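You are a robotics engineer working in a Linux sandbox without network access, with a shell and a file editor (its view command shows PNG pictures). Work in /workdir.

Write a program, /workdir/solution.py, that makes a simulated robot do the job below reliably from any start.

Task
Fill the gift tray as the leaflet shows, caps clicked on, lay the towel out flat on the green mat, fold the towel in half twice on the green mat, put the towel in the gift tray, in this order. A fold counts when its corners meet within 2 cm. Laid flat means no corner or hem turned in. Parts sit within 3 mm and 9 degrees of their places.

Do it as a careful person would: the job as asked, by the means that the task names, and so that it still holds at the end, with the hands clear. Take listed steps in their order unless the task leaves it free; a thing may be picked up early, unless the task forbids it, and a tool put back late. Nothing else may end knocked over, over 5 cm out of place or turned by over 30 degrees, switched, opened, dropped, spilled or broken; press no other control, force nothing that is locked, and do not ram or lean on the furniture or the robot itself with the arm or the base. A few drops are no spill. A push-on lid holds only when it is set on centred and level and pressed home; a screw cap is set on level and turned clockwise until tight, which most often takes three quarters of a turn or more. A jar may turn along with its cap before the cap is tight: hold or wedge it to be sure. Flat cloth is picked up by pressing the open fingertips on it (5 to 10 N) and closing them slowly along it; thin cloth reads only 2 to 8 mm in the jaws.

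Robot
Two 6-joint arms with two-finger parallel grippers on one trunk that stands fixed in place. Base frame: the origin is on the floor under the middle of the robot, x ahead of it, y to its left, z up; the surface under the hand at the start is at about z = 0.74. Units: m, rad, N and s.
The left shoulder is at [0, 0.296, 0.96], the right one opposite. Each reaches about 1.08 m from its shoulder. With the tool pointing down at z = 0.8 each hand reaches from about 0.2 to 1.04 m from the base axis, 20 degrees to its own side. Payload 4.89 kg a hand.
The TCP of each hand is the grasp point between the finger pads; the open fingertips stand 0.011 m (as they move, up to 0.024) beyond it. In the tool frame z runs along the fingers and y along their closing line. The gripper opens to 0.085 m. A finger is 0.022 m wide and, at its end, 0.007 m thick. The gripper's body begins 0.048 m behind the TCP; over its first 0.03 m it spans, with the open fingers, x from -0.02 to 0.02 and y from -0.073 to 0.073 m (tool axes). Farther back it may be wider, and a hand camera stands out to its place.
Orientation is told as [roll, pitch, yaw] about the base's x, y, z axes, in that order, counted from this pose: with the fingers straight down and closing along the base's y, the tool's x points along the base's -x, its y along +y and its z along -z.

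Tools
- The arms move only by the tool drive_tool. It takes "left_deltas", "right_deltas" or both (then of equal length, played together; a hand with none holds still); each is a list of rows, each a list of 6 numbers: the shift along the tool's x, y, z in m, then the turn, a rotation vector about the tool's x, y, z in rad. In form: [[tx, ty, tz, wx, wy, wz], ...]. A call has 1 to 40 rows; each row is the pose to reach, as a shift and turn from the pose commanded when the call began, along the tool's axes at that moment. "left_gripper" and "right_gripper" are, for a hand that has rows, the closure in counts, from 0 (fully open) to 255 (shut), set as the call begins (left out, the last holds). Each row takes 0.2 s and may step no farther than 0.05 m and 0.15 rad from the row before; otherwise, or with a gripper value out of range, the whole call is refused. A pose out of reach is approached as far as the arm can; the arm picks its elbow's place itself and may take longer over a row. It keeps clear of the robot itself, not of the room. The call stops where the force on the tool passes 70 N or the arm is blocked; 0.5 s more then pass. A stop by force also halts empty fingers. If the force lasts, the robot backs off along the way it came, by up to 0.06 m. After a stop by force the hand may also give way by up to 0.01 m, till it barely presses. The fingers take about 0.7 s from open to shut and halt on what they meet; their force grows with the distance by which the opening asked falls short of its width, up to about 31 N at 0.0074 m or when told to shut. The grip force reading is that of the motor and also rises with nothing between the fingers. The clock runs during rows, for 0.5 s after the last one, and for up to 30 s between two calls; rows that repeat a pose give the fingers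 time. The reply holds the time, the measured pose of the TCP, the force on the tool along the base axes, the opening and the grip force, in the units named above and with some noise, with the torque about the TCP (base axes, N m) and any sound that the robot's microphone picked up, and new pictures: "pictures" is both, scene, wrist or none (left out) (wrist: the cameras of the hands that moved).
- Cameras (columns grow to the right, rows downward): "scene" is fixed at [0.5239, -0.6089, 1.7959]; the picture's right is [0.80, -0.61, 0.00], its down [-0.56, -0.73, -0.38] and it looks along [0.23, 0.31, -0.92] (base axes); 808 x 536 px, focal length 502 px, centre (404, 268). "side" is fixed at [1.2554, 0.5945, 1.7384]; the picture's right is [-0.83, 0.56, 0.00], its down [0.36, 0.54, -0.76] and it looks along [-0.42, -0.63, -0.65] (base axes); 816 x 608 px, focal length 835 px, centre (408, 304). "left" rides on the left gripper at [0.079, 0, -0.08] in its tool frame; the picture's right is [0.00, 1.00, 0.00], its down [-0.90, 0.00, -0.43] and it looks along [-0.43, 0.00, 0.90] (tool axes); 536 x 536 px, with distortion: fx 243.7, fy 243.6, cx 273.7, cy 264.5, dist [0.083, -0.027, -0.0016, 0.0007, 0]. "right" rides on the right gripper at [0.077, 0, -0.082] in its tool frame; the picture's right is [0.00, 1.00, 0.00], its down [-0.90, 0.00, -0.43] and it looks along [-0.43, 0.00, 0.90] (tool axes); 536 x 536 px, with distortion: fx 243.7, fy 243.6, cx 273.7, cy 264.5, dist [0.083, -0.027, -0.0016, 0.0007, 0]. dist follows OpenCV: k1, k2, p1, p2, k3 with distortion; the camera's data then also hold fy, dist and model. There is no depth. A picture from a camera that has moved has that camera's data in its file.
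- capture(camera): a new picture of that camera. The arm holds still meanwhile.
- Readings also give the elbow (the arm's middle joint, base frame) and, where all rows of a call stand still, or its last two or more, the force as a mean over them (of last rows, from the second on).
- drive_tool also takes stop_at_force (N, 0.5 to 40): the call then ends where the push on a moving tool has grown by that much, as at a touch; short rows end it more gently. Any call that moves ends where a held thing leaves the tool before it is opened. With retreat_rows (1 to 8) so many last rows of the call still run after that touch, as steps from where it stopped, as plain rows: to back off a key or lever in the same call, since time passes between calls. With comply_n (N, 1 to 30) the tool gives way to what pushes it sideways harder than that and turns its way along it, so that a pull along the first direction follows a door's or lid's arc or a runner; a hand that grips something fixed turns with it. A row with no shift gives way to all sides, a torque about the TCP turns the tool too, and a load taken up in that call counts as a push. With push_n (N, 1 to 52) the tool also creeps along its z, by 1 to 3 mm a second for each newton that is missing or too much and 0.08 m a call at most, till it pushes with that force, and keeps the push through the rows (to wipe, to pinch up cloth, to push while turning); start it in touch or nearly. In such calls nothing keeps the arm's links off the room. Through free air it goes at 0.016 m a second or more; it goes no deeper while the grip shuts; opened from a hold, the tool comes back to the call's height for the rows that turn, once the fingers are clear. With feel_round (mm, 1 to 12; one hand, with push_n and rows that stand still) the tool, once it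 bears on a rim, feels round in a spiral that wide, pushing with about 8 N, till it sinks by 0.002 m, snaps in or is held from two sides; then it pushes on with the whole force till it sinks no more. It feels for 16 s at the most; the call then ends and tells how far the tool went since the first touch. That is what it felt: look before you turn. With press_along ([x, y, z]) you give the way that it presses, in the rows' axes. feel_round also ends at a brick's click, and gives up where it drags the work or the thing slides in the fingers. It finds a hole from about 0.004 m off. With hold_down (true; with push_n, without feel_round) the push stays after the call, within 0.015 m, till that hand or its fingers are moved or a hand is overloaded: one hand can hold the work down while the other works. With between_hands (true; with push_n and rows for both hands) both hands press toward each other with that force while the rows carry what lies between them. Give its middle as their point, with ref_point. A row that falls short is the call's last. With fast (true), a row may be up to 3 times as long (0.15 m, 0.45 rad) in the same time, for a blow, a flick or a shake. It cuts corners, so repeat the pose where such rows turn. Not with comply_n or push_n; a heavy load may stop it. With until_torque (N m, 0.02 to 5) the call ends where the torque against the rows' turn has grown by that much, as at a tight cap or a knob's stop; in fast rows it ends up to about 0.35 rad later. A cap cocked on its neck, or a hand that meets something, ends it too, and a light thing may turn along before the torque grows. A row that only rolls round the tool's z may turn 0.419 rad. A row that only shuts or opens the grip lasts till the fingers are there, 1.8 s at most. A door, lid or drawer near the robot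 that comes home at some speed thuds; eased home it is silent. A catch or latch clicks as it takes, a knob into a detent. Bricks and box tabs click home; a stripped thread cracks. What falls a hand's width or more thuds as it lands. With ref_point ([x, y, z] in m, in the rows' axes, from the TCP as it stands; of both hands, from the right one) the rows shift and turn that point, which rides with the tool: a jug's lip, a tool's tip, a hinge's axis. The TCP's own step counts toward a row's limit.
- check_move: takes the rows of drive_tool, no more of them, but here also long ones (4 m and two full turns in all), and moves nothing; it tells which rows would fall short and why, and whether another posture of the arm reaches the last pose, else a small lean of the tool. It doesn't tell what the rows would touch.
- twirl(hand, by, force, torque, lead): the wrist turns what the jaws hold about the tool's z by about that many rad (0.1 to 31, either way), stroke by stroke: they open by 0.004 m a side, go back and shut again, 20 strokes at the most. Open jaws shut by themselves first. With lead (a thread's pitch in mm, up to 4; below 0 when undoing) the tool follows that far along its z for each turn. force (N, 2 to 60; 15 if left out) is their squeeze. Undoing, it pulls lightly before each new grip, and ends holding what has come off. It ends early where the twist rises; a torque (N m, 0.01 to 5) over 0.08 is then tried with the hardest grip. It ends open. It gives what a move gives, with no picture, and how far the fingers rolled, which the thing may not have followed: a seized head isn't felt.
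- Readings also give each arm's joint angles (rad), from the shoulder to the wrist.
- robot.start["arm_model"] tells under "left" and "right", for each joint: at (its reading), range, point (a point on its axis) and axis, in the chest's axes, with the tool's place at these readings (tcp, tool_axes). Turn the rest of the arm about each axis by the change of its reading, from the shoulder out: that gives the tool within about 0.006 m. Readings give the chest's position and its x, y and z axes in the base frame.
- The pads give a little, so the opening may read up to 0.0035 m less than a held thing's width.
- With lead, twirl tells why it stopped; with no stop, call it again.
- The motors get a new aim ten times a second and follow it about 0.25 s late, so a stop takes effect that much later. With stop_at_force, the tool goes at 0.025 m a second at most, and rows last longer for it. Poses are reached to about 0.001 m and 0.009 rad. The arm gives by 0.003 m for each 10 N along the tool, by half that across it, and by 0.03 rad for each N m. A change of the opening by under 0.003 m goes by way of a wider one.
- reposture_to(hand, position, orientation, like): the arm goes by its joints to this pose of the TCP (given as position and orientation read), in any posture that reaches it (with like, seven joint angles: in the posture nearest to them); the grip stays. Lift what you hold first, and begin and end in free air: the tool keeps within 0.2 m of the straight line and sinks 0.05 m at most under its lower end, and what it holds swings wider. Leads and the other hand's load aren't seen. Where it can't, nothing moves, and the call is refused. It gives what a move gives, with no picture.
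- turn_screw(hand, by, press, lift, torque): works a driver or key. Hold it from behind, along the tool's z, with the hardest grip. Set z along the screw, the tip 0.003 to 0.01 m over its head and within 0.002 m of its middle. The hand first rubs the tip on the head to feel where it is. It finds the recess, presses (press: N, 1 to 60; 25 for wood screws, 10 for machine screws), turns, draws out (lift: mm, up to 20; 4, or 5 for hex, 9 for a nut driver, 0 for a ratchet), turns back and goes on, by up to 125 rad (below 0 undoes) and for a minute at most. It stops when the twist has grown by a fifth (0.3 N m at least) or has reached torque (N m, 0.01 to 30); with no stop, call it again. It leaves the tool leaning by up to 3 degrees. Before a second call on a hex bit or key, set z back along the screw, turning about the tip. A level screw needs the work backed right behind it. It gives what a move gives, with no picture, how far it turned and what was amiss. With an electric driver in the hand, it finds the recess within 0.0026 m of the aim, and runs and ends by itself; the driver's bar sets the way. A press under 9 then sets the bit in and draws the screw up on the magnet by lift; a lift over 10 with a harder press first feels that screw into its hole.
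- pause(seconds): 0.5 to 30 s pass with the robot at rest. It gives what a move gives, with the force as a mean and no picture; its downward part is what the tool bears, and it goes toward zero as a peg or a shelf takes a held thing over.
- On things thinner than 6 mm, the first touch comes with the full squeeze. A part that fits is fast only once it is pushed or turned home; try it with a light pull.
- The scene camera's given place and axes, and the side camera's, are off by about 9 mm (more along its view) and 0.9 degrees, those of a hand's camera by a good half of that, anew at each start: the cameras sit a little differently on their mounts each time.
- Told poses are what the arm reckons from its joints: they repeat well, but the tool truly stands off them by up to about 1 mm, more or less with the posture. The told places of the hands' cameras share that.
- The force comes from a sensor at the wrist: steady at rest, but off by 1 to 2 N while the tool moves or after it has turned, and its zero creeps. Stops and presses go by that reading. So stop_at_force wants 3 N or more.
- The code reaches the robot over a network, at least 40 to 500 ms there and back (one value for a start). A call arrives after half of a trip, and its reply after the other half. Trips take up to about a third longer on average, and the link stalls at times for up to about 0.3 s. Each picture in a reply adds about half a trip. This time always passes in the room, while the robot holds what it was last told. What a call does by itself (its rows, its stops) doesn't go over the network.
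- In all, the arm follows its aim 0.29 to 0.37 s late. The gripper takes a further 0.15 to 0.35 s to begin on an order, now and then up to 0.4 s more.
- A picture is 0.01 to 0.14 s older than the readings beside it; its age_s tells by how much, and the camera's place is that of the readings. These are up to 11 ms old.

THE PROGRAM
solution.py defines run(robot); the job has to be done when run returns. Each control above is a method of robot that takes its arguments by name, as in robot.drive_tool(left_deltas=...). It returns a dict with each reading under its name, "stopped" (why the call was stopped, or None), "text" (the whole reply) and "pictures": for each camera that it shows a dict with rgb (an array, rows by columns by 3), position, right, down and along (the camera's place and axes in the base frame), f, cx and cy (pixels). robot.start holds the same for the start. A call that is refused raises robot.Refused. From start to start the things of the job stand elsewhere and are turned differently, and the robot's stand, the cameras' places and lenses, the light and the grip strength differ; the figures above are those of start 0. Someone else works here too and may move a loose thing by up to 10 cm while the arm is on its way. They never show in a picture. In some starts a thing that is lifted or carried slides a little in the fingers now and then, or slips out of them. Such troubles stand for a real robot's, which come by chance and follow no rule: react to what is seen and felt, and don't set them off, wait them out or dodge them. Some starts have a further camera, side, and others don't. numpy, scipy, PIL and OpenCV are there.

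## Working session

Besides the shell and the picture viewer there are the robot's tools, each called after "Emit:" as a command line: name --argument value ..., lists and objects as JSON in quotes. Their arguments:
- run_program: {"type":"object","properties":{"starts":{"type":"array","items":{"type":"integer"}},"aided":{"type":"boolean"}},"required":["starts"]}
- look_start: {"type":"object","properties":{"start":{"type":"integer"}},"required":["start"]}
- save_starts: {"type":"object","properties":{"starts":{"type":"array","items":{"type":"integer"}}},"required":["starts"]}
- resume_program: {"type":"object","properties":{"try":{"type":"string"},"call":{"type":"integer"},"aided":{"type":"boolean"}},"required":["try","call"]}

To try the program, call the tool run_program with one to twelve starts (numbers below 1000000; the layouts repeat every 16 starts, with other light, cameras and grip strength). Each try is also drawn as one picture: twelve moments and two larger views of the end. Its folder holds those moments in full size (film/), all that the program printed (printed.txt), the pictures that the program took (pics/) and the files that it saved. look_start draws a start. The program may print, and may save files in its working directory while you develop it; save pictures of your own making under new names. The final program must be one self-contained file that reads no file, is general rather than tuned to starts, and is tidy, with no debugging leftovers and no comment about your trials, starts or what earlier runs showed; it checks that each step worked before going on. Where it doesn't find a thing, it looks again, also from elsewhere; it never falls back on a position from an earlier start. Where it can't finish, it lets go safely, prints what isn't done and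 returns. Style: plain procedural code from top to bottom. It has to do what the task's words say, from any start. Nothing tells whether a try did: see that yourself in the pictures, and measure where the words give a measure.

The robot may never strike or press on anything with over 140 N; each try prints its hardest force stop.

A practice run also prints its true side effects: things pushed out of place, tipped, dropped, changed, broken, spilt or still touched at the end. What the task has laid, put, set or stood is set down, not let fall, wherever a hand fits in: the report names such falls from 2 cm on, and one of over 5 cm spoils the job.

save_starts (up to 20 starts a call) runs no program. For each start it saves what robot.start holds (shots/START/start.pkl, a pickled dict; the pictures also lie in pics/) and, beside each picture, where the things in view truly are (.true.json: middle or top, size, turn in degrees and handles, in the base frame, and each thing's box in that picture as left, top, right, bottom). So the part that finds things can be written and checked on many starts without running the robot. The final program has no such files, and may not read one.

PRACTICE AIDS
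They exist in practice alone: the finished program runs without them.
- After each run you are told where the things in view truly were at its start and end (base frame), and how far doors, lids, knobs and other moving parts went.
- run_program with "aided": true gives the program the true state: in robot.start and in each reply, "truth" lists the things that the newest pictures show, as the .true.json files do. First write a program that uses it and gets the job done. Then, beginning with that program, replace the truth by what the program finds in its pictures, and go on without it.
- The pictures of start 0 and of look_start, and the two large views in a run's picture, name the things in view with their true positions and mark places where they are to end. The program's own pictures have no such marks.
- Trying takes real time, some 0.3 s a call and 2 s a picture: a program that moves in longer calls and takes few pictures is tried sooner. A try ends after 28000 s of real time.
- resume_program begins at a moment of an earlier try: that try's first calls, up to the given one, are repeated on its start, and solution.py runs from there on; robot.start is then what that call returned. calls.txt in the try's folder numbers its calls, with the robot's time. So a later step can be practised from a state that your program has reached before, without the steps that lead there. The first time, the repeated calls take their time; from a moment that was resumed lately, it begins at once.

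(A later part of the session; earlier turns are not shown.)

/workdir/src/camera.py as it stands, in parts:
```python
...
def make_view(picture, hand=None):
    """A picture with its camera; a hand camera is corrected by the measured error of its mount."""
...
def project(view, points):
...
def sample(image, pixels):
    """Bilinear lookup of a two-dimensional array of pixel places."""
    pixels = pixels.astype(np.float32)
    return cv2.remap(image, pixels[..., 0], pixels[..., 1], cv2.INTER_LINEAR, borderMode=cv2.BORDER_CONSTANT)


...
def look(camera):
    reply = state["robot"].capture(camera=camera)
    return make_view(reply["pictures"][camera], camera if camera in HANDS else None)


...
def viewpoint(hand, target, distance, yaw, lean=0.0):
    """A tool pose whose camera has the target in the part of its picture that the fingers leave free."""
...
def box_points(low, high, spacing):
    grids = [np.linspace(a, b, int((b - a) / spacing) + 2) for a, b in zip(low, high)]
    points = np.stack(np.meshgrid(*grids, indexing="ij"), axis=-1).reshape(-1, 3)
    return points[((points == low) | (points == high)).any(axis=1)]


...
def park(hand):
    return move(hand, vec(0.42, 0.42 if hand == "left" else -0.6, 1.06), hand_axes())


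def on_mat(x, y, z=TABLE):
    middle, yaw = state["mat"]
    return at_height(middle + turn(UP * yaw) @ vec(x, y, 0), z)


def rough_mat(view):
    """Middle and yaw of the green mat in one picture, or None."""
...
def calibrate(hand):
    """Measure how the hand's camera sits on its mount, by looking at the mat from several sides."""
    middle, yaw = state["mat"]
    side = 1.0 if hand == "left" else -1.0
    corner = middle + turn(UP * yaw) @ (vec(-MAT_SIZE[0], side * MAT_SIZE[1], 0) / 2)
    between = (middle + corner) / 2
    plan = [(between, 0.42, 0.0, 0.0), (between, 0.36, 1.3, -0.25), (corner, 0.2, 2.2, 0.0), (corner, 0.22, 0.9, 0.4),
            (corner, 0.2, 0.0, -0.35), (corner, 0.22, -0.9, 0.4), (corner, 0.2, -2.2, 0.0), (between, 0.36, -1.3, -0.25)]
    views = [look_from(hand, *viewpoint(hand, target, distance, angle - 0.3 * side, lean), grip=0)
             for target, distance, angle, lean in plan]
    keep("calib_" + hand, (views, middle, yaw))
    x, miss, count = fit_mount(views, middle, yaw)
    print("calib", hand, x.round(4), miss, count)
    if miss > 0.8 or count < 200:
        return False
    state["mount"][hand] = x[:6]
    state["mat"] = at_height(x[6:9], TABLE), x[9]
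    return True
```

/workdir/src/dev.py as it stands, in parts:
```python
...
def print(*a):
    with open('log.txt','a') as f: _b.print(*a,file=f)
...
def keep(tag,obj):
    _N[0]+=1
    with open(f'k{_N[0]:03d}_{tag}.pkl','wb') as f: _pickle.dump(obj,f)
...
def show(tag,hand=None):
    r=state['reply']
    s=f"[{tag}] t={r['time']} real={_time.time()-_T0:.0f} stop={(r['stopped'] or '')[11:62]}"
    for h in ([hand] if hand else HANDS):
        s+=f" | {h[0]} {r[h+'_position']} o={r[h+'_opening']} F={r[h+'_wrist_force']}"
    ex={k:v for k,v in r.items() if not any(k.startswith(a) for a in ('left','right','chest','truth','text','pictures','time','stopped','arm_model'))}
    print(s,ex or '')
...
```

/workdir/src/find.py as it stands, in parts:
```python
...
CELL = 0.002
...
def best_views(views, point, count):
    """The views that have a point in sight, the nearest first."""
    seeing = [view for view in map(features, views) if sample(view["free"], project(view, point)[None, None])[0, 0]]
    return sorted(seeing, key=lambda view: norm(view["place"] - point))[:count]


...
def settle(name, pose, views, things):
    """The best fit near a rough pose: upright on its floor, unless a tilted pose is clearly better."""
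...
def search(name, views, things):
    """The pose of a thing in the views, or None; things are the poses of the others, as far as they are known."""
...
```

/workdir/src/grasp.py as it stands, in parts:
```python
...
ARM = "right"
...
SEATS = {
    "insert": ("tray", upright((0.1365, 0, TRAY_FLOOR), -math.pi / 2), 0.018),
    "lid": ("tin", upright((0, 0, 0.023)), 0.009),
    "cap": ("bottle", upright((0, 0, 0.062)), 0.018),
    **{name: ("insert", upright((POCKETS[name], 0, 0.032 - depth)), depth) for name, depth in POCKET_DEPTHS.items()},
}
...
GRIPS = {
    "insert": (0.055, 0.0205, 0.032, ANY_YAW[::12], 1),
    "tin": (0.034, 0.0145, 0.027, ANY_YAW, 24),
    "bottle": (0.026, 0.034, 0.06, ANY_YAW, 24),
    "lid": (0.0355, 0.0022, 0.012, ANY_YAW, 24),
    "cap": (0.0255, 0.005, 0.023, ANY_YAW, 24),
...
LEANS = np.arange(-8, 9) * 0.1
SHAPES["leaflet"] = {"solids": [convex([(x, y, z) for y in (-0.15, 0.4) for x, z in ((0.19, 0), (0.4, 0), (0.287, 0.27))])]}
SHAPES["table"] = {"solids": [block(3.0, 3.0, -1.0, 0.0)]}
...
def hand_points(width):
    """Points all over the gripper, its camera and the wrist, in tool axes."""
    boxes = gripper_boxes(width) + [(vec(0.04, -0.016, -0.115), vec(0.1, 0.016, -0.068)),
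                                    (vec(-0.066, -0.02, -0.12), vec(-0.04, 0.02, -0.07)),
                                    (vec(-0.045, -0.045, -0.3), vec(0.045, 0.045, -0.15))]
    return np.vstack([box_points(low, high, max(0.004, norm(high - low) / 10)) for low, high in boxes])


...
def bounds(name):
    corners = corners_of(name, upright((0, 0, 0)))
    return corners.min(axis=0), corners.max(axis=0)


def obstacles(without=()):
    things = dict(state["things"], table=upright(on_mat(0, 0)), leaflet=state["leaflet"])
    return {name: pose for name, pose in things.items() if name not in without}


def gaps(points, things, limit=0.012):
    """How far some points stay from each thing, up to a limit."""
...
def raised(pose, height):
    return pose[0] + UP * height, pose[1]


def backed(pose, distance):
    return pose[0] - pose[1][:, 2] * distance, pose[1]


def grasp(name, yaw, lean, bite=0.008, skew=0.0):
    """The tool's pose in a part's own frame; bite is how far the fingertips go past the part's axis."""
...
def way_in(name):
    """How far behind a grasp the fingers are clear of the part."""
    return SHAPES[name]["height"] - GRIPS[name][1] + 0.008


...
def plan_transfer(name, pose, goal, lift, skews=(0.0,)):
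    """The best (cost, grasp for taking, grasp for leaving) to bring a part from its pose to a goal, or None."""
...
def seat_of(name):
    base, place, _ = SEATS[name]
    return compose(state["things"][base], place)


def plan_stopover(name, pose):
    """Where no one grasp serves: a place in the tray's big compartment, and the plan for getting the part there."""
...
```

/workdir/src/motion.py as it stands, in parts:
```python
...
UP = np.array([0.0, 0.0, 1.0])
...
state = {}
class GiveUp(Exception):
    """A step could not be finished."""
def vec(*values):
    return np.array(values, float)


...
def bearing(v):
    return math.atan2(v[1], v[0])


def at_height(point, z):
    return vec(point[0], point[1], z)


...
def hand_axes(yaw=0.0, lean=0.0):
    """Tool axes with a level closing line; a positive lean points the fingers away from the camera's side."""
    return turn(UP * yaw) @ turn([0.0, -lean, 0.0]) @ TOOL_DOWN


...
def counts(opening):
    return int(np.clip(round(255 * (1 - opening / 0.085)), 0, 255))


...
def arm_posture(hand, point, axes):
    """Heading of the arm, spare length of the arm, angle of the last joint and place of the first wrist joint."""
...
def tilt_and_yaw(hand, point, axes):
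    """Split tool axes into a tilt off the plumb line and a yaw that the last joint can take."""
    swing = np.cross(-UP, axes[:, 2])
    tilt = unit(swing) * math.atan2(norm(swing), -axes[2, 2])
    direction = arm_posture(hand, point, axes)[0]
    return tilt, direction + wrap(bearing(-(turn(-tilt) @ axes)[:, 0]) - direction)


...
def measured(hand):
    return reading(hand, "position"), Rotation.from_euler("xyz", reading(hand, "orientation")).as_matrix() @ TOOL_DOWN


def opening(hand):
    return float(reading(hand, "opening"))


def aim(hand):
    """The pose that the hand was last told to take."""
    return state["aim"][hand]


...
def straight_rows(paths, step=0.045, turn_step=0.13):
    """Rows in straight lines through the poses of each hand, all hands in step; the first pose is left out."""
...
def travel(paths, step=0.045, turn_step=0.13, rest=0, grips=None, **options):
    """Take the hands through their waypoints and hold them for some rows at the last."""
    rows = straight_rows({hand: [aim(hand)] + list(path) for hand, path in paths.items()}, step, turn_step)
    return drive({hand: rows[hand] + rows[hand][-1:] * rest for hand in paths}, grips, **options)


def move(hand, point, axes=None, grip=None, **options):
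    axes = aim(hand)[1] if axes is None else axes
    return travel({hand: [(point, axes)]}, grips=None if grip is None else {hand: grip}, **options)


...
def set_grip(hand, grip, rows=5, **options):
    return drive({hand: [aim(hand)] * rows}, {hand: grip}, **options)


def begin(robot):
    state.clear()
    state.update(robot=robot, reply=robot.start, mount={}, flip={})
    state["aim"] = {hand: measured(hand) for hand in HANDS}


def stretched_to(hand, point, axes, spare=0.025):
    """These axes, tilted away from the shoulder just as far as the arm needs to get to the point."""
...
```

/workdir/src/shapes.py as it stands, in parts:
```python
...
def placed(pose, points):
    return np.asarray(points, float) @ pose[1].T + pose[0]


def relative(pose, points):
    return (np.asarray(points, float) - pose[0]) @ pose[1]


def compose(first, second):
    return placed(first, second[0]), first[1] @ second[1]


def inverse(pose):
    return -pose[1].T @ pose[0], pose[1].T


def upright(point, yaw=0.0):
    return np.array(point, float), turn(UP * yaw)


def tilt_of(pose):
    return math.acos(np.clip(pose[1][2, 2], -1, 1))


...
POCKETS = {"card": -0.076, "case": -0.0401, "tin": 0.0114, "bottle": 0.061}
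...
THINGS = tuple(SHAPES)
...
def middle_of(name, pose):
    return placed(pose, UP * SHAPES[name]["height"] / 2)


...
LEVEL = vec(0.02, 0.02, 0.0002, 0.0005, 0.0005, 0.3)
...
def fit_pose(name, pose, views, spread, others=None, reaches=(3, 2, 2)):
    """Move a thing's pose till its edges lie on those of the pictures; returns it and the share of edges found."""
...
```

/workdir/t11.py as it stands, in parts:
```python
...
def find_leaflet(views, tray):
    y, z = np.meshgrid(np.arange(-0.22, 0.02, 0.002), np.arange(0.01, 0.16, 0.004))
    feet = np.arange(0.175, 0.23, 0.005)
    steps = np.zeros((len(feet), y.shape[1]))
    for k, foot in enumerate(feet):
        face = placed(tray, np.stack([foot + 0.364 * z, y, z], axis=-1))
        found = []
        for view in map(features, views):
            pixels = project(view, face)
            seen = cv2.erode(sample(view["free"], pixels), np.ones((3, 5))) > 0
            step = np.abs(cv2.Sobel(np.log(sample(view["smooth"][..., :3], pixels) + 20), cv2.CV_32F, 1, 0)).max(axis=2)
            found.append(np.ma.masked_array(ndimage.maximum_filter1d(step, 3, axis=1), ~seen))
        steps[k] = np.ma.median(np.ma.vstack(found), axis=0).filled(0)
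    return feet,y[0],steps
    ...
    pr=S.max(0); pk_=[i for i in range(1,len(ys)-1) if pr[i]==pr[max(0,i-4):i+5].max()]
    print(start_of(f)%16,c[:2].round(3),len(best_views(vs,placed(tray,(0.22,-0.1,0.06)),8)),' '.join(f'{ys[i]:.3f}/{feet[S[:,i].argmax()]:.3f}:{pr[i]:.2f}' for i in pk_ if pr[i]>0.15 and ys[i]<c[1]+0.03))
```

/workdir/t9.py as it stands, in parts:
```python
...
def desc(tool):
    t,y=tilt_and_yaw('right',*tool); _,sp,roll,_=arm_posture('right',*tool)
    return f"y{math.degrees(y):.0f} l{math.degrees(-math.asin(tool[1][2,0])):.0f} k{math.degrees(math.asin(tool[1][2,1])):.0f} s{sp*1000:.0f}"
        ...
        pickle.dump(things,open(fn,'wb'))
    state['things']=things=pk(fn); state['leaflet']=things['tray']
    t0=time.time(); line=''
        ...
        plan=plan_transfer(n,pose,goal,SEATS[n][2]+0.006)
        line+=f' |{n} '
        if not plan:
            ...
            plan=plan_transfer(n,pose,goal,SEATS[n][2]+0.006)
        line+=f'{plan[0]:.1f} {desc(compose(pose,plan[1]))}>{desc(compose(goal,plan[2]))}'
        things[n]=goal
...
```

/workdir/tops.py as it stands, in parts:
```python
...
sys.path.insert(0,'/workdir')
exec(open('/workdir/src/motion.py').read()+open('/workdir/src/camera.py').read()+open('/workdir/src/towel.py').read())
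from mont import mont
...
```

```bash
cd /workdir && sed -i 's/np.arange(-0.22, 0.02, 0.002), np.arange(0.01, 0.16, 0.004)/np.arange(-0.22, 0.1, 0.002), np.arange(0.02, 0.11, 0.003)/; s/if pr\[i\]>0.15 and ys\[i\]<c\[1\]+0.03/if pr[i]>0.9/; s/f.{ys\[i\]:.3f}\//f'"'"'{ys[i]-c[1]:.3f}\//' t11.py && python t11.py
```

```text
0 [ 0.197 -0.068] 6 0.000/0.210:1.30 0.002/0.210:1.30 0.052/0.205:3.89 0.110/0.205:3.69
1 [ 0.189 -0.085] 5 -0.009/0.175:2.68 0.053/0.195:4.79 0.069/0.225:1.65 0.111/0.195:4.70
2 [ 0.213 -0.115] 6 0.001/0.225:3.25 0.055/0.215:4.15 0.057/0.215:4.15 0.111/0.215:4.07
3 [ 0.2   -0.138] 4 -0.000/0.225:2.76 0.054/0.205:4.55 0.112/0.215:4.64 0.114/0.215:4.64
4 [ 0.194 -0.087] 6 -0.031/0.175:1.04 -0.005/0.180:2.12 0.005/0.220:1.78 0.053/0.195:3.94 0.111/0.205:3.89
5 [ 0.203 -0.149] 6 -0.003/0.195:2.33 0.057/0.210:4.89 0.115/0.205:4.77
6 [ 0.201 -0.035] 6 -0.003/0.210:1.66 0.051/0.210:4.56 0.111/0.210:4.58
7 [ 0.205 -0.137] 6 -0.001/0.210:3.18 0.057/0.205:4.05 0.113/0.205:3.97
8 [ 0.193 -0.089] 5 -0.003/0.185:2.01 0.057/0.205:4.71 0.115/0.200:4.85 0.135/0.230:1.11
9 [ 0.201 -0.064] 5 -0.010/0.185:1.64 0.052/0.205:4.25 0.114/0.215:4.11
10 [ 0.195 -0.12 ] 6 -0.002/0.200:2.42 0.054/0.195:4.44 0.114/0.210:4.29
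11 [ 0.193 -0.092] 6 -0.002/0.200:2.97 0.054/0.210:4.93 0.110/0.205:4.75
12 [ 0.206 -0.072] 6 -0.000/0.220:1.32 0.002/0.220:1.32 0.056/0.220:4.65 0.116/0.220:4.62
13 [ 0.197 -0.024] 6 0.000/0.215:1.62 0.054/0.210:4.57 0.112/0.205:4.66
14 [ 0.211 -0.104] 6 -0.004/0.205:1.68 0.058/0.220:3.64 0.112/0.210:3.65
15 [ 0.189 -0.085] 6 -0.007/0.175:2.39 0.053/0.195:4.67 0.111/0.195:4.56 0.113/0.195:4.56 0.135/0.230:1.06
```

```bash
cd /workdir && cat >> src/find.py <<'E'


def find_leaflet(views, tray):
    """The foot of the leaflet's right edge, found with the dark drawing of the tray that is printed beside it."""
    y, z = np.meshgrid(np.arange(-0.22, 0.14, CELL), np.arange(0.02, 0.11, 0.003))
    best = (0.0, 0.19, -0.15)
    for foot in np.arange(0.18, 0.225, 0.005):
        face = placed(tray, np.stack([foot + 0.364 * z, y, z], axis=-1))
        steps = []
        for view in best_views(views, placed(tray, (0.22, -0.06, 0.06)), 4):
            pixels = project(view, face)
            step = np.abs(cv2.Sobel(np.log(sample(view["smooth"][..., :3], pixels) + 20), cv2.CV_32F, 1, 0)).max(axis=2)
            steps.append(np.ma.masked_array(ndimage.maximum_filter1d(step, 3, axis=1), sample(view["free"], pixels) == 0))
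        profile = np.ma.median(np.ma.vstack(steps), axis=0).filled(0)
        match = profile[:-56] + profile[27:-29] + profile[56:]
        best = max(best, (match.max(), foot, y[0, match.argmax()]))
    return compose(tray, upright((best[1] - 0.008, best[2] - 0.003, 0)))
E
python - <<'E'
s=open('/workdir/src/grasp.py').read()
s=s.replace("for y in (-0.15, 0.4) for x, z in ((0.19, 0), (0.4, 0), (0.287, 0.27))","for y in (0, 0.43) for x, z in ((0, 0), (0.21, 0), (0.098, 0.27))")
s=s.replace('dict(state["things"], table=upright(on_mat(0, 0)), leaflet=state["leaflet"])','dict(state["things"], table=upright(on_mat(0, 0)))')
open('/workdir/src/grasp.py','w').write(s)
s=open('/workdir/t9.py').read()
s=s.replace("state['leaflet']=things['tray']","things['leaflet']=find_leaflet(vs,things['tray']); print(relative(things['tray'],things['leaflet'][0]).round(3),end=' ')")
s=s.replace("line+=f' |{n} '","line+=f' |{n[:4]} '").replace("line+=f'{plan[0]:.1f} {desc(compose(pose,plan[1]))}>{desc(compose(goal,plan[2]))}'","line+=f'{plan[0]:.1f}'")
open('/workdir/t9.py','w').write(s)
E
(python t9.py 0 > v/t1.txt 2>&1 & python t9.py 1 > v/t2.txt 2>&1; wait); cat v/t1.txt v/t2.txt
```

```text
[ 0.192 -0.073  0.   ] 0 7s  |inse 0.5 |tin 0.6 |bott 0.0 |lid 0.8 |cap 0.4 |card 0.0 |case STOP(0.4 y-3 l17 k-0 s34) 0.6
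[ 0.207 -0.117 -0.   ] 2 7s  |inse 0.5 |tin 0.5 |bott 0.0 |lid 0.9 |cap 0.4 |card 0.0 |case STOP(0.7 y-5 l8 k-1 s25) 0.6
[ 0.197 -0.091  0.   ] 4 2s  |inse 0.9 |tin 1.2 |bott 0.4 |lid 0.9 |cap 2.9 |card 0.1 |case 1.2
[ 0.202 -0.041 -0.   ] 6 3s  |inse 0.5 |tin 0.6 |bott 0.0 |lid 0.9 |cap 0.6 |card 0.0 |case 0.6
[ 0.192 -0.091 -0.   ] 8 4s  |inse 0.5 |tin 0.5 |bott 0.0 |lid 0.8 |cap 0.3 |card 0.0 |case 1.0
[ 0.197 -0.123  0.   ] 10 3s  |inse STOP(5.4 y63 l31 k-12 s6) 0.9 |tin 0.6 |bott 0.2 |lid 0.9 |cap 0.4 |card 0.1 |case 1.1
[ 0.212 -0.073  0.   ] 12 3s  |inse 0.5 |tin 0.5 |bott 0.1 |lid 0.9 |cap 0.4 |card 0.0 |case 0.6
[ 0.207 -0.107  0.   ] 14 3s  |inse 0.9 |tin 1.2 |bott 0.2 |lid 1.0 |cap 0.4 |card 0.1 |case 1.0
[ 0.187 -0.087 -0.   ] 1 9s  |inse 0.5 |tin 0.5 |bott 0.0 |lid 0.8 |cap 0.4 |card 0.0 |case STOP(3.9 y74 l17 k-11 s36) 0.6
[ 0.207 -0.141  0.   ] 3 3s  |inse 0.5 |tin 0.5 |bott 0.0 |lid 0.9 |cap 0.4 |card 0.0 |case 0.7
[ 0.207 -0.149  0.   ] 5 5s  |inse 0.9 |tin 0.6 |bott 0.2 |lid 1.0 |cap 0.5 |card 0.1 |case STOP(2.3 y35 l34 k0 s10) 1.0
[ 0.197 -0.139 -0.   ] 7 3s  |inse 0.5 |tin 0.8 |bott 0.0 |lid 0.8 |cap 0.3 |card 0.0 |case 0.6
[ 0.207 -0.067 -0.   ] 9 3s  |inse 0.5 |tin 0.5 |bott 0.0 |lid 0.8 |cap 3.0 |card 0.1 |case 0.8
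[ 0.197 -0.095 -0.   ] 11 2s  |inse 1.1 |tin 0.6 |bott 0.2 |lid 0.9 |cap 2.2 |card 0.1 |case 1.1
[ 0.192 -0.029 -0.   ] 13 3s  |inse 0.7 |tin 0.7 |bott 0.0 |lid 0.8 |cap 0.4 |card 0.1 |case 0.6
[ 0.187 -0.089 -0.   ] 15 3s  |inse 0.5 |tin 0.5 |bott 0.0 |lid 0.9 |cap 2.9 |card 0.0 |case 0.6
```

```bash
cd /workdir && cat >> src/dev.py <<'E'
LONG={'insert':'cork insert','bottle':'mist bottle','tin':'balm tin','case':'gift case','card':'gift card','cap':'mist cap','lid':'balm lid','tray':'gift tray','board':'gift board'}
def all_truth():
    for t in state['reply'].get('truth') or []:
        if 'centre' in t: state.setdefault('truth',{})[t['name'],'centre']=t
    return {k[0]:v for k,v in state.get('truth',{}).items()}
def dev_compare(tag,name,pose,*more):
    t=all_truth().get(LONG[name])
    if pose is None or t is None: print('  ',tag,name,'pose',pose and middle_of(name,pose).round(4),'true',t and (t['centre'],t['tilt']),*more); return
    print('  ',tag,name,'true',t['centre'],'y',t['yaw'],'t',t['tilt'],'err',((middle_of(name,pose)-t['centre'])*1000).round(1),'yaw %.1f tilt %.1f'%(math.degrees(bearing(pose[1][:,0])),math.degrees(tilt_of(pose))),*more)
def slim(v):
    return {k:x for k,x in v.items() if k not in ('smooth','frame','free','tints','gripper')}
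E
python - <<'E'
s=open('/workdir/src/camera.py').read()
s=s.replace('''    reply = state["robot"].capture(camera=camera)
''','''    reply = state["robot"].capture(camera=camera)
    state["reply"]["truth"] = reply.get("truth")
''')
s=s.replace('''    keep("calib_" + hand, (views, middle, yaw))\n''','')
open('/workdir/src/camera.py','w').write(s)
E
cat > src/fill.py <<'E'


# ---------------------------------------------------------------- moving among the parts

HELD = vec(0.002, 0.002, 0.0007, 0.02, 0.02, 0.02)


def go_to(tool, load=None, margin=0.012, **options):
    """Bring the hand to a pose by the lowest way that is free; load is the name of the part that it holds."""
    start, things = aim(ARM), obstacles([load])
    points = hand_points(round(opening(ARM), 2))
    if load:
        points = np.vstack([points, placed(state["held"], box_points(*bounds(load), 0.006))])
    for z in max(start[0][2], tool[0][2]) + np.arange(0.0, 0.2, 0.012):
        way = [(at_height(p, z), stretched_to(ARM, at_height(p, z), axes, 0.004)) for p, axes in (start, tool)]
        rows = straight_rows({ARM: way}, 0.012, 0.08)[ARM]
        if all(gaps(placed(row, points), things, margin).min() >= margin for row in rows):
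            break
    reply = travel({ARM: way + [tool]}, step=0.025 if load else 0.04, rest=2, **options)
    if reply["stopped"]:
        show("go_to stopped", ARM)
    return reply


def look_at(point, distance, yaw, lean=0.0):
    """A picture of a place, from as near to this distance as the things around it allow."""
    for extra in np.arange(0.0, 0.15, 0.01):
        tool = viewpoint(ARM, point, distance + extra, yaw, lean)
        if gaps(placed(tool, hand_points(0.085)), obstacles(), 0.035).min() >= 0.035:
            break
    view = make_view(go_to(tool, margin=0.03, grips={ARM: 0}, pictures="wrist")["pictures"][ARM], ARM)
    all_truth()
    return view


def survey():
    """Find the tray, the leaflet and all parts that are not in their places yet."""
    things, views = state["things"], []
    for name in THINGS:
        if name not in state["seated"]:
            things.pop(name, None)
    for spots in ([(0.08, -0.36, 0.0), (-0.12, -0.4, 0.0), (-0.14, -0.56, 0.5), (-0.14, -0.72, 0.0), (0.0, -0.66, -0.6),
                   (0.1, -0.74, 0.0), (0.14, -0.64, -0.7), (0.1, -0.56, 0.0)],
                  [(x, y, -0.3) for x, y in ((0, -0.3), (-0.18, -0.48), (-0.18, -0.66), (-0.08, -0.8), (0.14, -0.8), (0.2, -0.6))]):
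        views += [look_at(on_mat(x, y), 0.31, yaw) for x, y, yaw in spots]
        for name in THINGS:
            if name not in things:
                pose = search(name, views, {n: p for n, p in things.items() if n in THINGS})
                dev_compare("search", name, pose, [round(f[1], 2) for f in state["dev_fits"]])
                if pose is not None:
                    things[name] = pose
        if all(name in things for name in THINGS):
            break
    keep("survey", ([slim(v) for v in views], state["mat"], state["mount"], all_truth()))
    if "leaflet" not in things and "tray" in things:
        things["leaflet"] = find_leaflet(views, things["tray"])


def views_of(point, distance=0.17):
    out = arm_posture(ARM, point, hand_axes())[0]
    turns = sorted((out - 0.6, out + 0.6), key=lambda yaw: abs(yaw - tilt_and_yaw(ARM, *aim(ARM))[1]))
    return [look_at(point, distance, yaw, 0.1) for yaw in turns]


def seen_things(without):
    return {name: pose for name, pose in state["things"].items() if name in THINGS and name != without}


def locate(name):
    """Measure a loose part from close by; where it is no longer there, search the whole table again."""
    for _ in range(3):
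        if name in state["things"]:
            views = views_of(middle_of(name, state["things"][name]))
            pose, score = settle(name, state["things"][name], views, seen_things(name))
            dev_compare("locate", name, pose, round(score, 2))
            keep("locate_" + name, ([slim(v) for v in views], all_truth(), state["things"]))
            if score > 0.35:
                state["things"][name] = pose
                return pose
        survey()
    raise GiveUp("the %s is nowhere to be seen" % name)


def refit(name, views, spread=HELD):
    pose, score = fit_pose(name, state["things"][name], views, spread, seen_things(name), (4, 3, 2, 2))
    dev_compare("refit", name, pose, round(score, 2))
    state["things"][name] = pose
    return score


def pick(name, held):
    """Take a part with a grasp that is given in its own frame, and lift it a little."""
    tool = compose(state["things"][name], held)
    width = GRIPS[name][0]
    set_grip(ARM, counts(width + 0.014), rows=1)
    go_to(backed(tool, way_in(name)), pictures="wrist")
    move(ARM, *tool, step=0.005, stop_at_force=6, rest=2)
    show("at " + name, ARM)
    set_grip(ARM, 255, rows=5)
    show("shut", ARM)
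    state["held"] = inverse(held)
    view = make_view(move(ARM, *raised(tool, 0.02), step=0.008, rest=2, pictures="wrist")["pictures"][ARM], ARM)
    show("lifted", ARM)
    return in_hand(name, view)


def in_hand(name, view):
    expected = compose(view["tool"], state["held"])
    pose, score = fit_pose(name, expected, [view], HELD, seen_things(name), (4, 3, 2, 2))
    dev_compare("expected", name, expected)
    dev_compare("in hand", name, pose, round(score, 2))
    keep("hand_" + name, (slim(view), all_truth(), state["things"], expected))
    return pose


def release(name):
    set_grip(ARM, counts(GRIPS[name][0] + 0.008), rows=4)
    move(ARM, *backed(aim(ARM), way_in(name)), step=0.012, pictures="wrist")
    dev_compare("released", name, state["things"][name])


def set_down(name, held, goal, depth):
    """Lower the held part on to its place until it bears; returns how far above the goal it is."""
    tool = compose(goal, held)
    state["held"] = inverse(held)
    view = make_view(go_to(raised(tool, depth + 0.006), name, pictures="wrist")["pictures"][ARM], ARM)
    in_hand(name, view)
    if name in POCKETS:
        dev_compare("insert here", "insert", *fit_pose("insert", state["things"]["insert"], [view], HELD, dict(seen_things("insert"), **{name: raised(goal, depth + 0.006)})))
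    move(ARM, *raised(tool, -0.006), step=0.003, stop_at_force=6, pictures="wrist")
    show("down %.4f" % (measured(ARM)[0][2] - tool[0][2]), ARM)
    dev_compare("goal", name, goal)
    state["things"][name] = goal
    return tool


def fit_part(name):
    base, _, depth = SEATS[name]
    views = views_of(placed(state["things"][base], SEATS[name][1][0]) + UP * depth, 0.17)
    refit(base, views, LEVEL if base in ("tray", "insert") else HELD)
    keep("base_" + base, ([slim(v) for v in views], all_truth(), state["things"]))
    for _ in range(2):
        pose = locate(name)
        plan = plan_transfer(name, pose, seat_of(name), depth + 0.006)
        if plan:
            break
        stop, plan = plan_stopover(name, pose)
        print("stopover")
        pick(name, plan[1])
        set_down(name, plan[2], stop, 0.014)
        release(name)
    pick(name, plan[1])
    tool = set_down(name, plan[2], seat_of(name), depth)
    if name in ("lid", "cap"):
        set_grip(ARM, 255, rows=12, push_n=25, press_along=list(-aim(ARM)[1][2]), pictures="wrist")
        show("pressed %.4f" % (measured(ARM)[0][2] - tool[0][2]), ARM)
        print(state["reply"]["text"][:300])
    elif measured(ARM)[0][2] - tool[0][2] > depth - 0.003:
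        set_grip(ARM, 255, rows=4, push_n=8, feel_round=3, press_along=list(-aim(ARM)[1][2]), pictures="wrist")
        show("felt %s" % (measured(ARM)[0] - tool[0]).round(4), ARM)
        print(state["reply"]["text"][:300])
    release(name)
    state["seated"].append(name)
E
cat > src/e5.py <<'E'

def run(robot):
    begin(robot)
    state.update(things={}, seated=[])
    park('right')
    park('left')
    state['mat']=rough_mat(look('scene'))
    all_truth()
    calibrate('right')
    survey()
    for name in ['insert','tin','bottle','lid','cap','card','case']:
        print('=====',name)
        fit_part(name)
    keep('end',[slim(v) for v in views_of(state['things']['insert'][0])])
    park('right')
    show('end')
E
cat build.sh; ./build.sh motion.py camera.py shapes.py find.py grasp.py fill.py dev.py e5.py
```

```text
#!/bin/sh
cd /workdir/src; cat "$@" > ../solution.py; python3 -m py_compile ../solution.py; date
cd /workdir; python lint.py
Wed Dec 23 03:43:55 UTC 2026
```

Emit:
run_program --starts '[3]' --aided true

```text
start 3: the program ran to its end; ended at 384 s after 117 calls; force stops 0; side effects: none; picture: runs/019_start3/film.png
truly, at the start (base frame, m): cork insert middle [0.807, -0.712, 0.767], turned -178.0 degrees; mist bottle middle [0.599, -0.689, 0.78], turned -178.0 degrees; balm tin middle [0.794, -0.605, 0.767], turned -1.0 degrees; gift case middle [0.953, -0.647, 0.76], turned 152.0 degrees; gift card middle [0.637, -0.685, 0.777], turned -180.0 degrees; mist cap middle [0.631, -0.764, 0.751], turned 67.0 degrees; balm lid middle [0.771, -0.827, 0.746], turned -163.0 degrees; towel middle [0.765, -0.078, 0.76], its own corners [[0.669, -0.087, 0.769], [0.657, -0.01, 0.743], [0.71, -0.02, 0.754], [0.807, -0.193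, 0.744]], 28% lying open; gift tray top [0.753, -0.445, 0.746], turned -90.0 degrees
truly, at the end (base frame, m): cork insert middle [0.926, -0.441, 0.762], turned -91.0 degrees; mist bottle middle [0.925, -0.503, 0.796], turned 123.0 degrees; balm tin middle [0.926, -0.453, 0.782], turned 10.0 degrees; gift case middle [0.927, -0.402, 0.78], turned -91.0 degrees; gift card middle [0.927, -0.365, 0.786], turned -90.0 degrees; mist cap middle [0.925, -0.503, 0.83], turned 108.0 degrees; balm lid middle [0.926, -0.453, 0.798], turned -175.0 degrees; towel middle [0.765, -0.078, 0.76], its own corners [[0.669, -0.087, 0.769], [0.657, -0.01, 0.743], [0.71, -0.02, 0.754], [0.807, -0.193, 0.744]], 28% lying open; green mat top [0.775, -0.09, 0.74], turned 90.0 degrees; gift tray top [0.757, -0.441, 0.746], turned -90.0 degrees
```

```bash
cd /workdir && cut -c1-260 runs/019_start3/log.txt
```

```text
calib right [-7.600e-03 -9.000e-04  2.000e-03  7.000e-04  1.200e-03 -0.000e+00
  7.756e-01 -8.920e-02  7.393e-01  4.000e-04  3.499e-01  4.698e-01] 0.09658829053825038 1188
   search tray true [0.785, -0.445, 0.752] y -90.0 t 0 err [ 0.6  0.6 -0.7] yaw 0.1 tilt 0.0 [0.8, 0.73, 0.67]
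   search board true [0.785, -0.65, 0.75] y -180.0 t 0 err [-1.4 -0.3 -4.4] yaw 0.0 tilt 0.0 [0.41, 0.35, 0.45]
   search insert true [0.807, -0.712, 0.767] y -178.0 t 0 err [ 0.2  0.7 -1.1] yaw -178.3 tilt 0.0 [0.73, 0.73, 0.67]
   search bottle true [0.599, -0.689, 0.78] y -178.0 t 0 err [ 1.   1.  -0.7] yaw -1.7 tilt 0.0 [0.61, 0.61, 0.62]
   search card true [0.637, -0.685, 0.777] y -180.0 t 0 err [ 0.8  0.6 -0.2] yaw -0.0 tilt 0.0 [0.63, 0.63, 0.49]
   search case true [0.953, -0.647, 0.76] y 152.0 t 0 err [-0.   0.4 -0.3] yaw 151.7 tilt 0.0 [0.75, 0.47, 0.47]
   search lid true [0.771, -0.827, 0.746] y -163.0 t 0 err [-0.1  0.7 -0.6] yaw -2.2 tilt 0.0 [0.71, 0.7, 0.7]
   search cap true [0.631, -0.764, 0.751] y 67.0 t 0 err [1.1 1.  0.1] yaw 14.5 tilt 0.0 [0.64, 0.64, 0.64]
   search tin true [0.794, -0.605, 0.767] y -1.0 t 0 err [ 0.6  0.5 -0.3] yaw 4.5 tilt 0.0 [0.56, 0.56, 0.26]
===== insert
   refit tray true [0.785, -0.445, 0.752] y -90.0 t 0 err [ 1.   1.2 -1. ] yaw -0.1 tilt 0.0 0.82
   locate insert true [0.807, -0.712, 0.767] y -178.0 t 0 err [ 0.3  0.8 -1. ] yaw -178.3 tilt 0.0 0.73
[at insert] t=86.9 real=104 stop= | r [0.8066, -0.7116, 0.7901] o=0.0692 F=[0.2, 0.4, -0.7] 
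[shut] t=89.4 real=106 stop= | r [0.8066, -0.7116, 0.7902] o=0.0547 F=[-0.2, 0.0, 0.0] 
[lifted] t=91.3 real=111 stop= | r [0.8065, -0.7115, 0.81] o=0.0547 F=[0.2, 0.4, -1.5] 
   expected insert true [0.807, -0.712, 0.787] y -178.0 t 0 err [-0.4  0.5 -0.9] yaw -178.3 tilt 0.2
   in hand insert true [0.807, -0.712, 0.787] y -178.0 t 0 err [-0.2  0.9 -1.5] yaw -178.2 tilt 0.0 0.64
   expected insert true [0.922, -0.443, 0.785] y -90.0 t 0 err [ 0.1 -1.2 -0.3] yaw -90.2 tilt 0.2
   in hand insert true [0.922, -0.443, 0.785] y -90.0 t 0 err [ 0.3 -0.9 -0.9] yaw -90.1 tilt 0.8 0.66
[down 0.0006] t=99.5 real=122 stop=row 11 (right hand): the force on the tool changed  | r [0.9223, -0.4441, 0.7854] o=0.0547 F=[-0.3, 0.1, 0.7] 
   goal insert true [0.922, -0.443, 0.762] y -90.0 t 0 err [ 0.5 -0.9 -1.1] yaw -90.1 tilt 0.0
   released insert true [0.922, -0.443, 0.762] y -90.0 t 0 err [ 0.5 -0.9 -1.1] yaw -90.1 tilt 0.0
===== tin
   refit insert true [0.922, -0.443, 0.762] y -90.0 t 0 err [ 0.6 -0.3 -1. ] yaw -90.1 tilt 0.0 0.7
   locate tin true [0.794, -0.605, 0.767] y -1.0 t 0 err [ 0.8  0.9 -0.1] yaw 3.7 tilt 0.0 0.63
[at tin] t=126.3 real=149 stop= | r [0.7948, -0.6046, 0.7884] o=0.0483 F=[0.1, 0.1, 0.0] 
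[shut] t=128.8 real=152 stop= | r [0.7948, -0.6047, 0.7887] o=0.0334 F=[0.1, 0.0, 0.2] 
[lifted] t=130.7 real=155 stop= | r [0.7948, -0.6045, 0.8086] o=0.0334 F=[0.0, -0.3, -0.9] 
   expected tin true [0.794, -0.604, 0.787] y -1.0 t 0 err [ 0.8 -0.5  0.5] yaw 3.8 tilt 0.1
   in hand tin true [0.794, -0.604, 0.787] y -1.0 t 0 err [-0.1  0.3  0.2] yaw 3.5 tilt 0.7 0.73
   expected tin true [0.922, -0.455, 0.798] y 10.0 t 0 err [0.6 0.4 0.5] yaw -90.1 tilt 0.2
   in hand tin true [0.922, -0.455, 0.798] y 10.0 t 0 err [-0.4  1.   0.8] yaw -90.1 tilt 0.6 0.74
   insert here insert true [0.922, -0.443, 0.762] y -90.0 t 0 err [ 0.1 -0.5 -1.2] yaw -89.8 tilt 1.8 0.6177183488334193
[down 0.0018] t=137.0 real=164 stop=row 9 (right hand): the force on the tool changed b | r [0.9226, -0.455, 0.8039] o=0.0334 F=[0.1, 0.3, 1.2] 
   goal tin true [0.922, -0.455, 0.782] y 10.0 t 0 err [ 0.5  0.3 -1. ] yaw -90.1 tilt 0.0
   released tin true [0.922, -0.455, 0.782] y 10.0 t 0 err [ 0.5  0.3 -1. ] yaw -90.1 tilt 0.0
===== bottle
   refit insert true [0.922, -0.443, 0.762] y -90.0 t 0 err [ 0.8 -0.9 -1.1] yaw -90.1 tilt 0.0 0.71
   locate bottle true [0.599, -0.689, 0.78] y -178.0 t 0 err [ 0.9  0.9 -0.3] yaw -2.0 tilt 0.0 0.65
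[at bottle] t=165.8 real=196 stop= | r [0.6001, -0.6887, 0.7976] o=0.0399 F=[0.1, -0.7, -0.3] 
[shut] t=168.1 real=198 stop= | r [0.6001, -0.6887, 0.7978] o=0.0255 F=[-0.4, -0.4, 0.2] 
[lifted] t=170.0 real=201 stop= | r [0.6003, -0.689, 0.8174] o=0.0255 F=[-0.1, 0.1, -0.8] 
   expected bottle true [0.599, -0.689, 0.8] y -178.0 t 0 err [ 1.2  0.  -0.1] yaw -1.8 tilt 0.2
   in hand bottle true [0.599, -0.689, 0.8] y -178.0 t 0 err [ 0.   0.5 -0.3] yaw -1.8 tilt 0.5 0.5
   expected bottle true [0.922, -0.504, 0.822] y 124.0 t 0 err [ 0.8 -0.5  0.5] yaw -89.7 tilt 0.2
   in hand bottle true [0.922, -0.504, 0.822] y 124.0 t 0 err [0.5 1.2 0.4] yaw -89.6 tilt 0.3 0.32
   insert here insert true [0.922, -0.443, 0.762] y -90.0 t 0 err [ 0.7 -0.4 -1.5] yaw -89.7 tilt 0.8 0.6306465090397444
[down 0.0036] t=179.0 real=216 stop=row 12 (right hand): the force on the tool changed  | r [0.9228, -0.5049, 0.814] o=0.0255 F=[-0.1, 0.0, 1.4] 
   goal bottle true [0.922, -0.504, 0.796] y 124.0 t 0 err [ 0.7 -0.9 -3.1] yaw -90.1 tilt 0.0
   released bottle true [0.922, -0.505, 0.796] y 124.0 t 0 err [ 0.7  0.1 -3.1] yaw -90.1 tilt 0.0
===== lid
   refit tin true [0.922, -0.455, 0.782] y 10.0 t 0 err [ 0.9  0.9 -1.2] yaw -89.9 tilt 1.1 0.72
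   locate lid true [0.771, -0.827, 0.746] y -163.0 t 0 err [ 0.   0.8 -0.3] yaw -3.0 tilt 0.0 0.63
[at lid] t=206.2 real=246 stop= | r [0.7699, -0.8249, 0.7631] o=0.049 F=[0.1, -0.2, -0.4] 
[shut] t=209.1 real=249 stop= | r [0.7699, -0.8249, 0.7632] o=0.0357 F=[0.4, 0.0, -0.3] 
[lifted] t=211.1 real=253 stop= | r [0.7698, -0.8249, 0.7835] o=0.0357 F=[-0.3, 0.3, -0.9] 
   expected lid true [0.771, -0.826, 0.766] y -162.0 t 0 err [-1.3  1.1 -1.1] yaw -3.3 tilt 0.2
   in hand lid true [0.771, -0.826, 0.766] y -162.0 t 0 err [ 0.9  0.4 -1.1] yaw -3.2 tilt 0.9 0.72
   expected lid true [0.924, -0.456, 0.81] y -174.0 t 1 err [-1.3  1.9 -1.3] yaw -89.8 tilt 1.0
   in hand lid true [0.924, -0.456, 0.81] y -174.0 t 1 err [-0.3  1.4 -1.1] yaw -89.9 tilt 2.2 0.7
[down 0.0042] t=219.7 real=268 stop=row 7 (right hand): the force on the tool changed b | r [0.9222, -0.454, 0.8166] o=0.0357 F=[-0.6, -0.1, 2.2] 
   goal lid true [0.924, -0.456, 0.799] y -174.0 t 1 err [-1.3  1.9 -5.2] yaw -89.9 tilt 1.1
[pressed 0.0025] t=223.2 real=276 stop= | r [0.9223, -0.4542, 0.8149] o=0.0357 F=[-5.1, 0.7, 24.5] {'heard': 'snap'}
time: 223.2
left_position: [0.4194, 0.42, 1.0603]
left_orientation: [0.0, -0.002, 0.0]
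left_wrist_force: [-0.4, 0.2, -0.2]
left_mean force: [-0.56, 0.22, -0.33]
left_torque: [-0.04, -0.08, -0.02]
left_opening: 0.0851
left_gripper_force: 0.1
left_joint angles: [-0.38, -0.372, 0.0, 2.08, 1.71, 1.571, 
   released lid true [0.924, -0.456, 0.798] y -174.0 t 0 err [-1.3  1.9 -4.2] yaw -89.9 tilt 1.1
===== cap
   refit bottle true [0.923, -0.505, 0.796] y 124.0 t 0 err [ 1.   0.6 -1.9] yaw -90.1 tilt 0.2 0.68
   locate cap true [0.631, -0.764, 0.751] y 67.0 t 0 err [0.8 0.7 0.5] yaw 17.3 tilt 0.0 0.64
[at cap] t=251.5 real=309 stop= | r [0.6326, -0.7641, 0.77] o=0.0391 F=[-0.5, 0.4, 0.1] 
[shut] t=254.0 real=312 stop= | r [0.6326, -0.7641, 0.7701] o=0.0255 F=[-0.5, 0.0, 0.5] 
[lifted] t=255.9 real=315 stop= | r [0.6327, -0.764, 0.7902] o=0.0255 F=[-0.3, 0.2, -0.4] 
   expected cap true [0.632, -0.763, 0.772] y 66.0 t 0 err [ 0.7 -1.   1.2] yaw 17.4 tilt 0.2
   in hand cap true [0.632, -0.763, 0.772] y 66.0 t 0 err [ 0.1  1.  -0.5] yaw 17.5 tilt 1.1 0.78
   expected cap true [0.923, -0.504, 0.85] y 109.0 t 0 err [1.2 0.2 1.9] yaw -90.1 tilt 0.4
   in hand cap true [0.923, -0.504, 0.85] y 109.0 t 0 err [0.2 1.1 0.2] yaw -90.1 tilt 1.4 0.68
[down 0.0048] t=264.7 real=330 stop=row 10 (right hand): the force on the tool changed  | r [0.9241, -0.504, 0.8495] o=0.0255 F=[0.2, -0.4, 2.1] 
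   goal cap true [0.923, -0.504, 0.831] y 109.0 t 0 err [ 1.1 -0.3 -3.4] yaw -90.1 tilt 0.2
[pressed 0.0031] t=268.2 real=337 stop= | r [0.925, -0.5045, 0.8478] o=0.0255 F=[-1.5, 0.2, 25.3] {'heard': 'snap'}
time: 268.2
left_position: [0.4194, 0.42, 1.0602]
left_orientation: [0.0, -0.002, 0.0]
left_wrist_force: [-0.1, 0.0, -0.3]
left_mean force: [-0.08, 0.07, -0.22]
left_torque: [0.01, -0.02, -0.01]
left_opening: 0.0851
left_gripper_force: 0.0
left_joint angles: [-0.38, -0.372, 0.0, 2.08, 1.71, 1.571, -
   released cap true [0.924, -0.505, 0.83] y 109.0 t 0 err [ 0.1  0.7 -2.4] yaw -90.1 tilt 0.2
===== card
   refit insert true [0.923, -0.443, 0.762] y -90.0 t 0 err [ 1.2  0.2 -1.3] yaw -90.1 tilt 0.0 0.76
   locate card true [0.637, -0.685, 0.777] y -180.0 t 0 err [ 0.6  1.1 -0.1] yaw 0.4 tilt 0.0 0.53
[at card] t=295.2 real=368 stop= | r [0.6383, -0.6846, 0.8036] o=0.0167 F=[-0.1, -0.2, 0.4] 
[shut] t=297.7 real=370 stop= | r [0.638, -0.6846, 0.8038] o=0.0023 F=[-1.5, -0.3, 0.6] 
[lifted] t=299.6 real=374 stop= | r [0.6381, -0.6847, 0.8234] o=0.0023 F=[0.4, -0.5, 0.2] 
   expected card true [0.638, -0.685, 0.797] y -180.0 t 0 err [ 0.2  0.4 -1.5] yaw 0.3 tilt 0.2
   in hand card true [0.638, -0.685, 0.797] y -180.0 t 0 err [-0.1  0.3 -1.5] yaw -0.7 tilt 0.9 0.65
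   expected card true [0.924, -0.367, 0.811] y -90.0 t 0 err [-0.   0.6 -1.9] yaw -89.9 tilt 0.2
   in hand card true [0.924, -0.367, 0.811] y -90.0 t 0 err [ 1.2  1.2 -1.8] yaw -89.5 tilt 0.2 0.68
   insert here insert true [0.923, -0.443, 0.762] y -90.0 t 0 err [ 1.2  0.1 -1.8] yaw -90.3 tilt 1.2 0.6845586394168947
[down 0.0184] t=307.3 real=388 stop=row 6 (right hand): the force on the tool changed b | r [0.9241, -0.3669, 0.829] o=0.0023 F=[-0.9, -0.2, 0.6] 
   goal card true [0.924, -0.367, 0.803] y -90.0 t 0 err [  0.3   0.2 -20.3] yaw -90.1 tilt 0.0
[felt [0.0023 0.002  0.0017]] t=326.1 real=437 stop= | r [0.9267, -0.3648, 0.8123] o=0.0023 F=[-3.4, 2.9, 8.6] {'the right tool went since the first touch': [0.0027, 0.0018, -0.0001]}
time: 326.1
left_position: [0.4198, 0.4198, 1.0601]
left_orientation: [0.0, -0.002, 0.0]
left_wrist_force: [-0.7, 0.0, -0.2]
left_mean force: [-0.21, 0.33, -0.18]
left_torque: [-0.01, -0.09, -0.01]
left_opening: 0.0851
left_gripper_force: 0.1
left_joint angles: [-0.38, -0.372, 0.0, 2.08, 1.71, 1.571
   released card true [0.927, -0.365, 0.786] y -90.0 t 0 err [-2.7 -1.8 -3.3] yaw -90.1 tilt 0.0
===== case
   refit insert true [0.925, -0.441, 0.762] y -91.0 t 0 err [ 1.   0.7 -1.3] yaw -90.5 tilt 0.0 0.74
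   locate case true [0.954, -0.646, 0.76] y 152.0 t 0 err [-0.1  0.2 -0.3] yaw 151.7 tilt 0.0 0.72
[at case] t=351.7 real=467 stop= | r [0.9522, -0.6463, 0.7814] o=0.0483 F=[0.3, -0.6, 0.4] 
[shut] t=354.3 real=470 stop= | r [0.9522, -0.6462, 0.7815] o=0.035 F=[0.4, -0.4, 0.6] 
[lifted] t=356.3 real=473 stop= | r [0.9522, -0.6463, 0.8009] o=0.035 F=[0.1, -0.1, -0.4] 
   expected case true [0.953, -0.647, 0.779] y 151.0 t 0 err [ 1.  -0.3 -2.6] yaw 151.6 tilt 0.2
   in hand case true [0.953, -0.647, 0.779] y 151.0 t 0 err [ 1.1 -0.  -1.5] yaw 151.0 tilt 2.2 0.64
   expected case true [0.926, -0.404, 0.791] y -91.0 t 1 err [ 0.5  1.4 -2.8] yaw -90.8 tilt 0.3
   in hand case true [0.926, -0.404, 0.791] y -91.0 t 1 err [ 0.7  1.7 -1.4] yaw -91.7 tilt 2.1 0.67
   insert here insert true [0.925, -0.441, 0.762] y -91.0 t 0 err [ 1.   0.3 -0.7] yaw -90.6 tilt 0.3 0.5735276060991611
[down 0.0051] t=364.4 real=488 stop=row 5 (right hand): the force on the tool changed b | r [0.9266, -0.4038, 0.8074] o=0.035 F=[-0.2, 0.7, 0.6] 
   goal case true [0.927, -0.403, 0.786] y -91.0 t 1 err [-0.6  2.8 -8.3] yaw -90.5 tilt 0.0
[felt [ 0.0009 -0.0002 -0.0002]] t=368.2 real=499 stop=row 4 (right hand): it sank and bears again, or is  | r [0.9273, -0.4024, 0.8021] o=0.035 F=[-0.3, -0.2, 1.6] {'the right tool went since the first touch': [0.0002, 0.0011, -0.0051]}
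time: 368.2
left_position: [0.4201, 0.4197, 1.06]
left_orientation: [0.0, -0.002, 0.0]
left_wrist_force: [-0.2, 0.2, -0.5]
left_mean force: [-0.15, 0.34, -0.43]
left_torque: [-0.04, -0.02, -0.03]
left_opening: 0.0851
left_gripper_force: 0.0
left_joint angles: [-0.38, -0.372, 0.0, 2.08, 1.71, 1.571, 
   released case true [0.927, -0.402, 0.78] y -91.0 t 0 err [-0.6  1.8 -2.3] yaw -90.5 tilt 0.0
[end] t=384.1 real=521 stop= | l [0.4202, 0.4196, 1.06] o=0.0851 F=[-0.4, 0.3, -0.2] | r [0.4209, -0.5999, 1.0605] o=0.0851 F=[1.4, -0.2, -1.0] 
```

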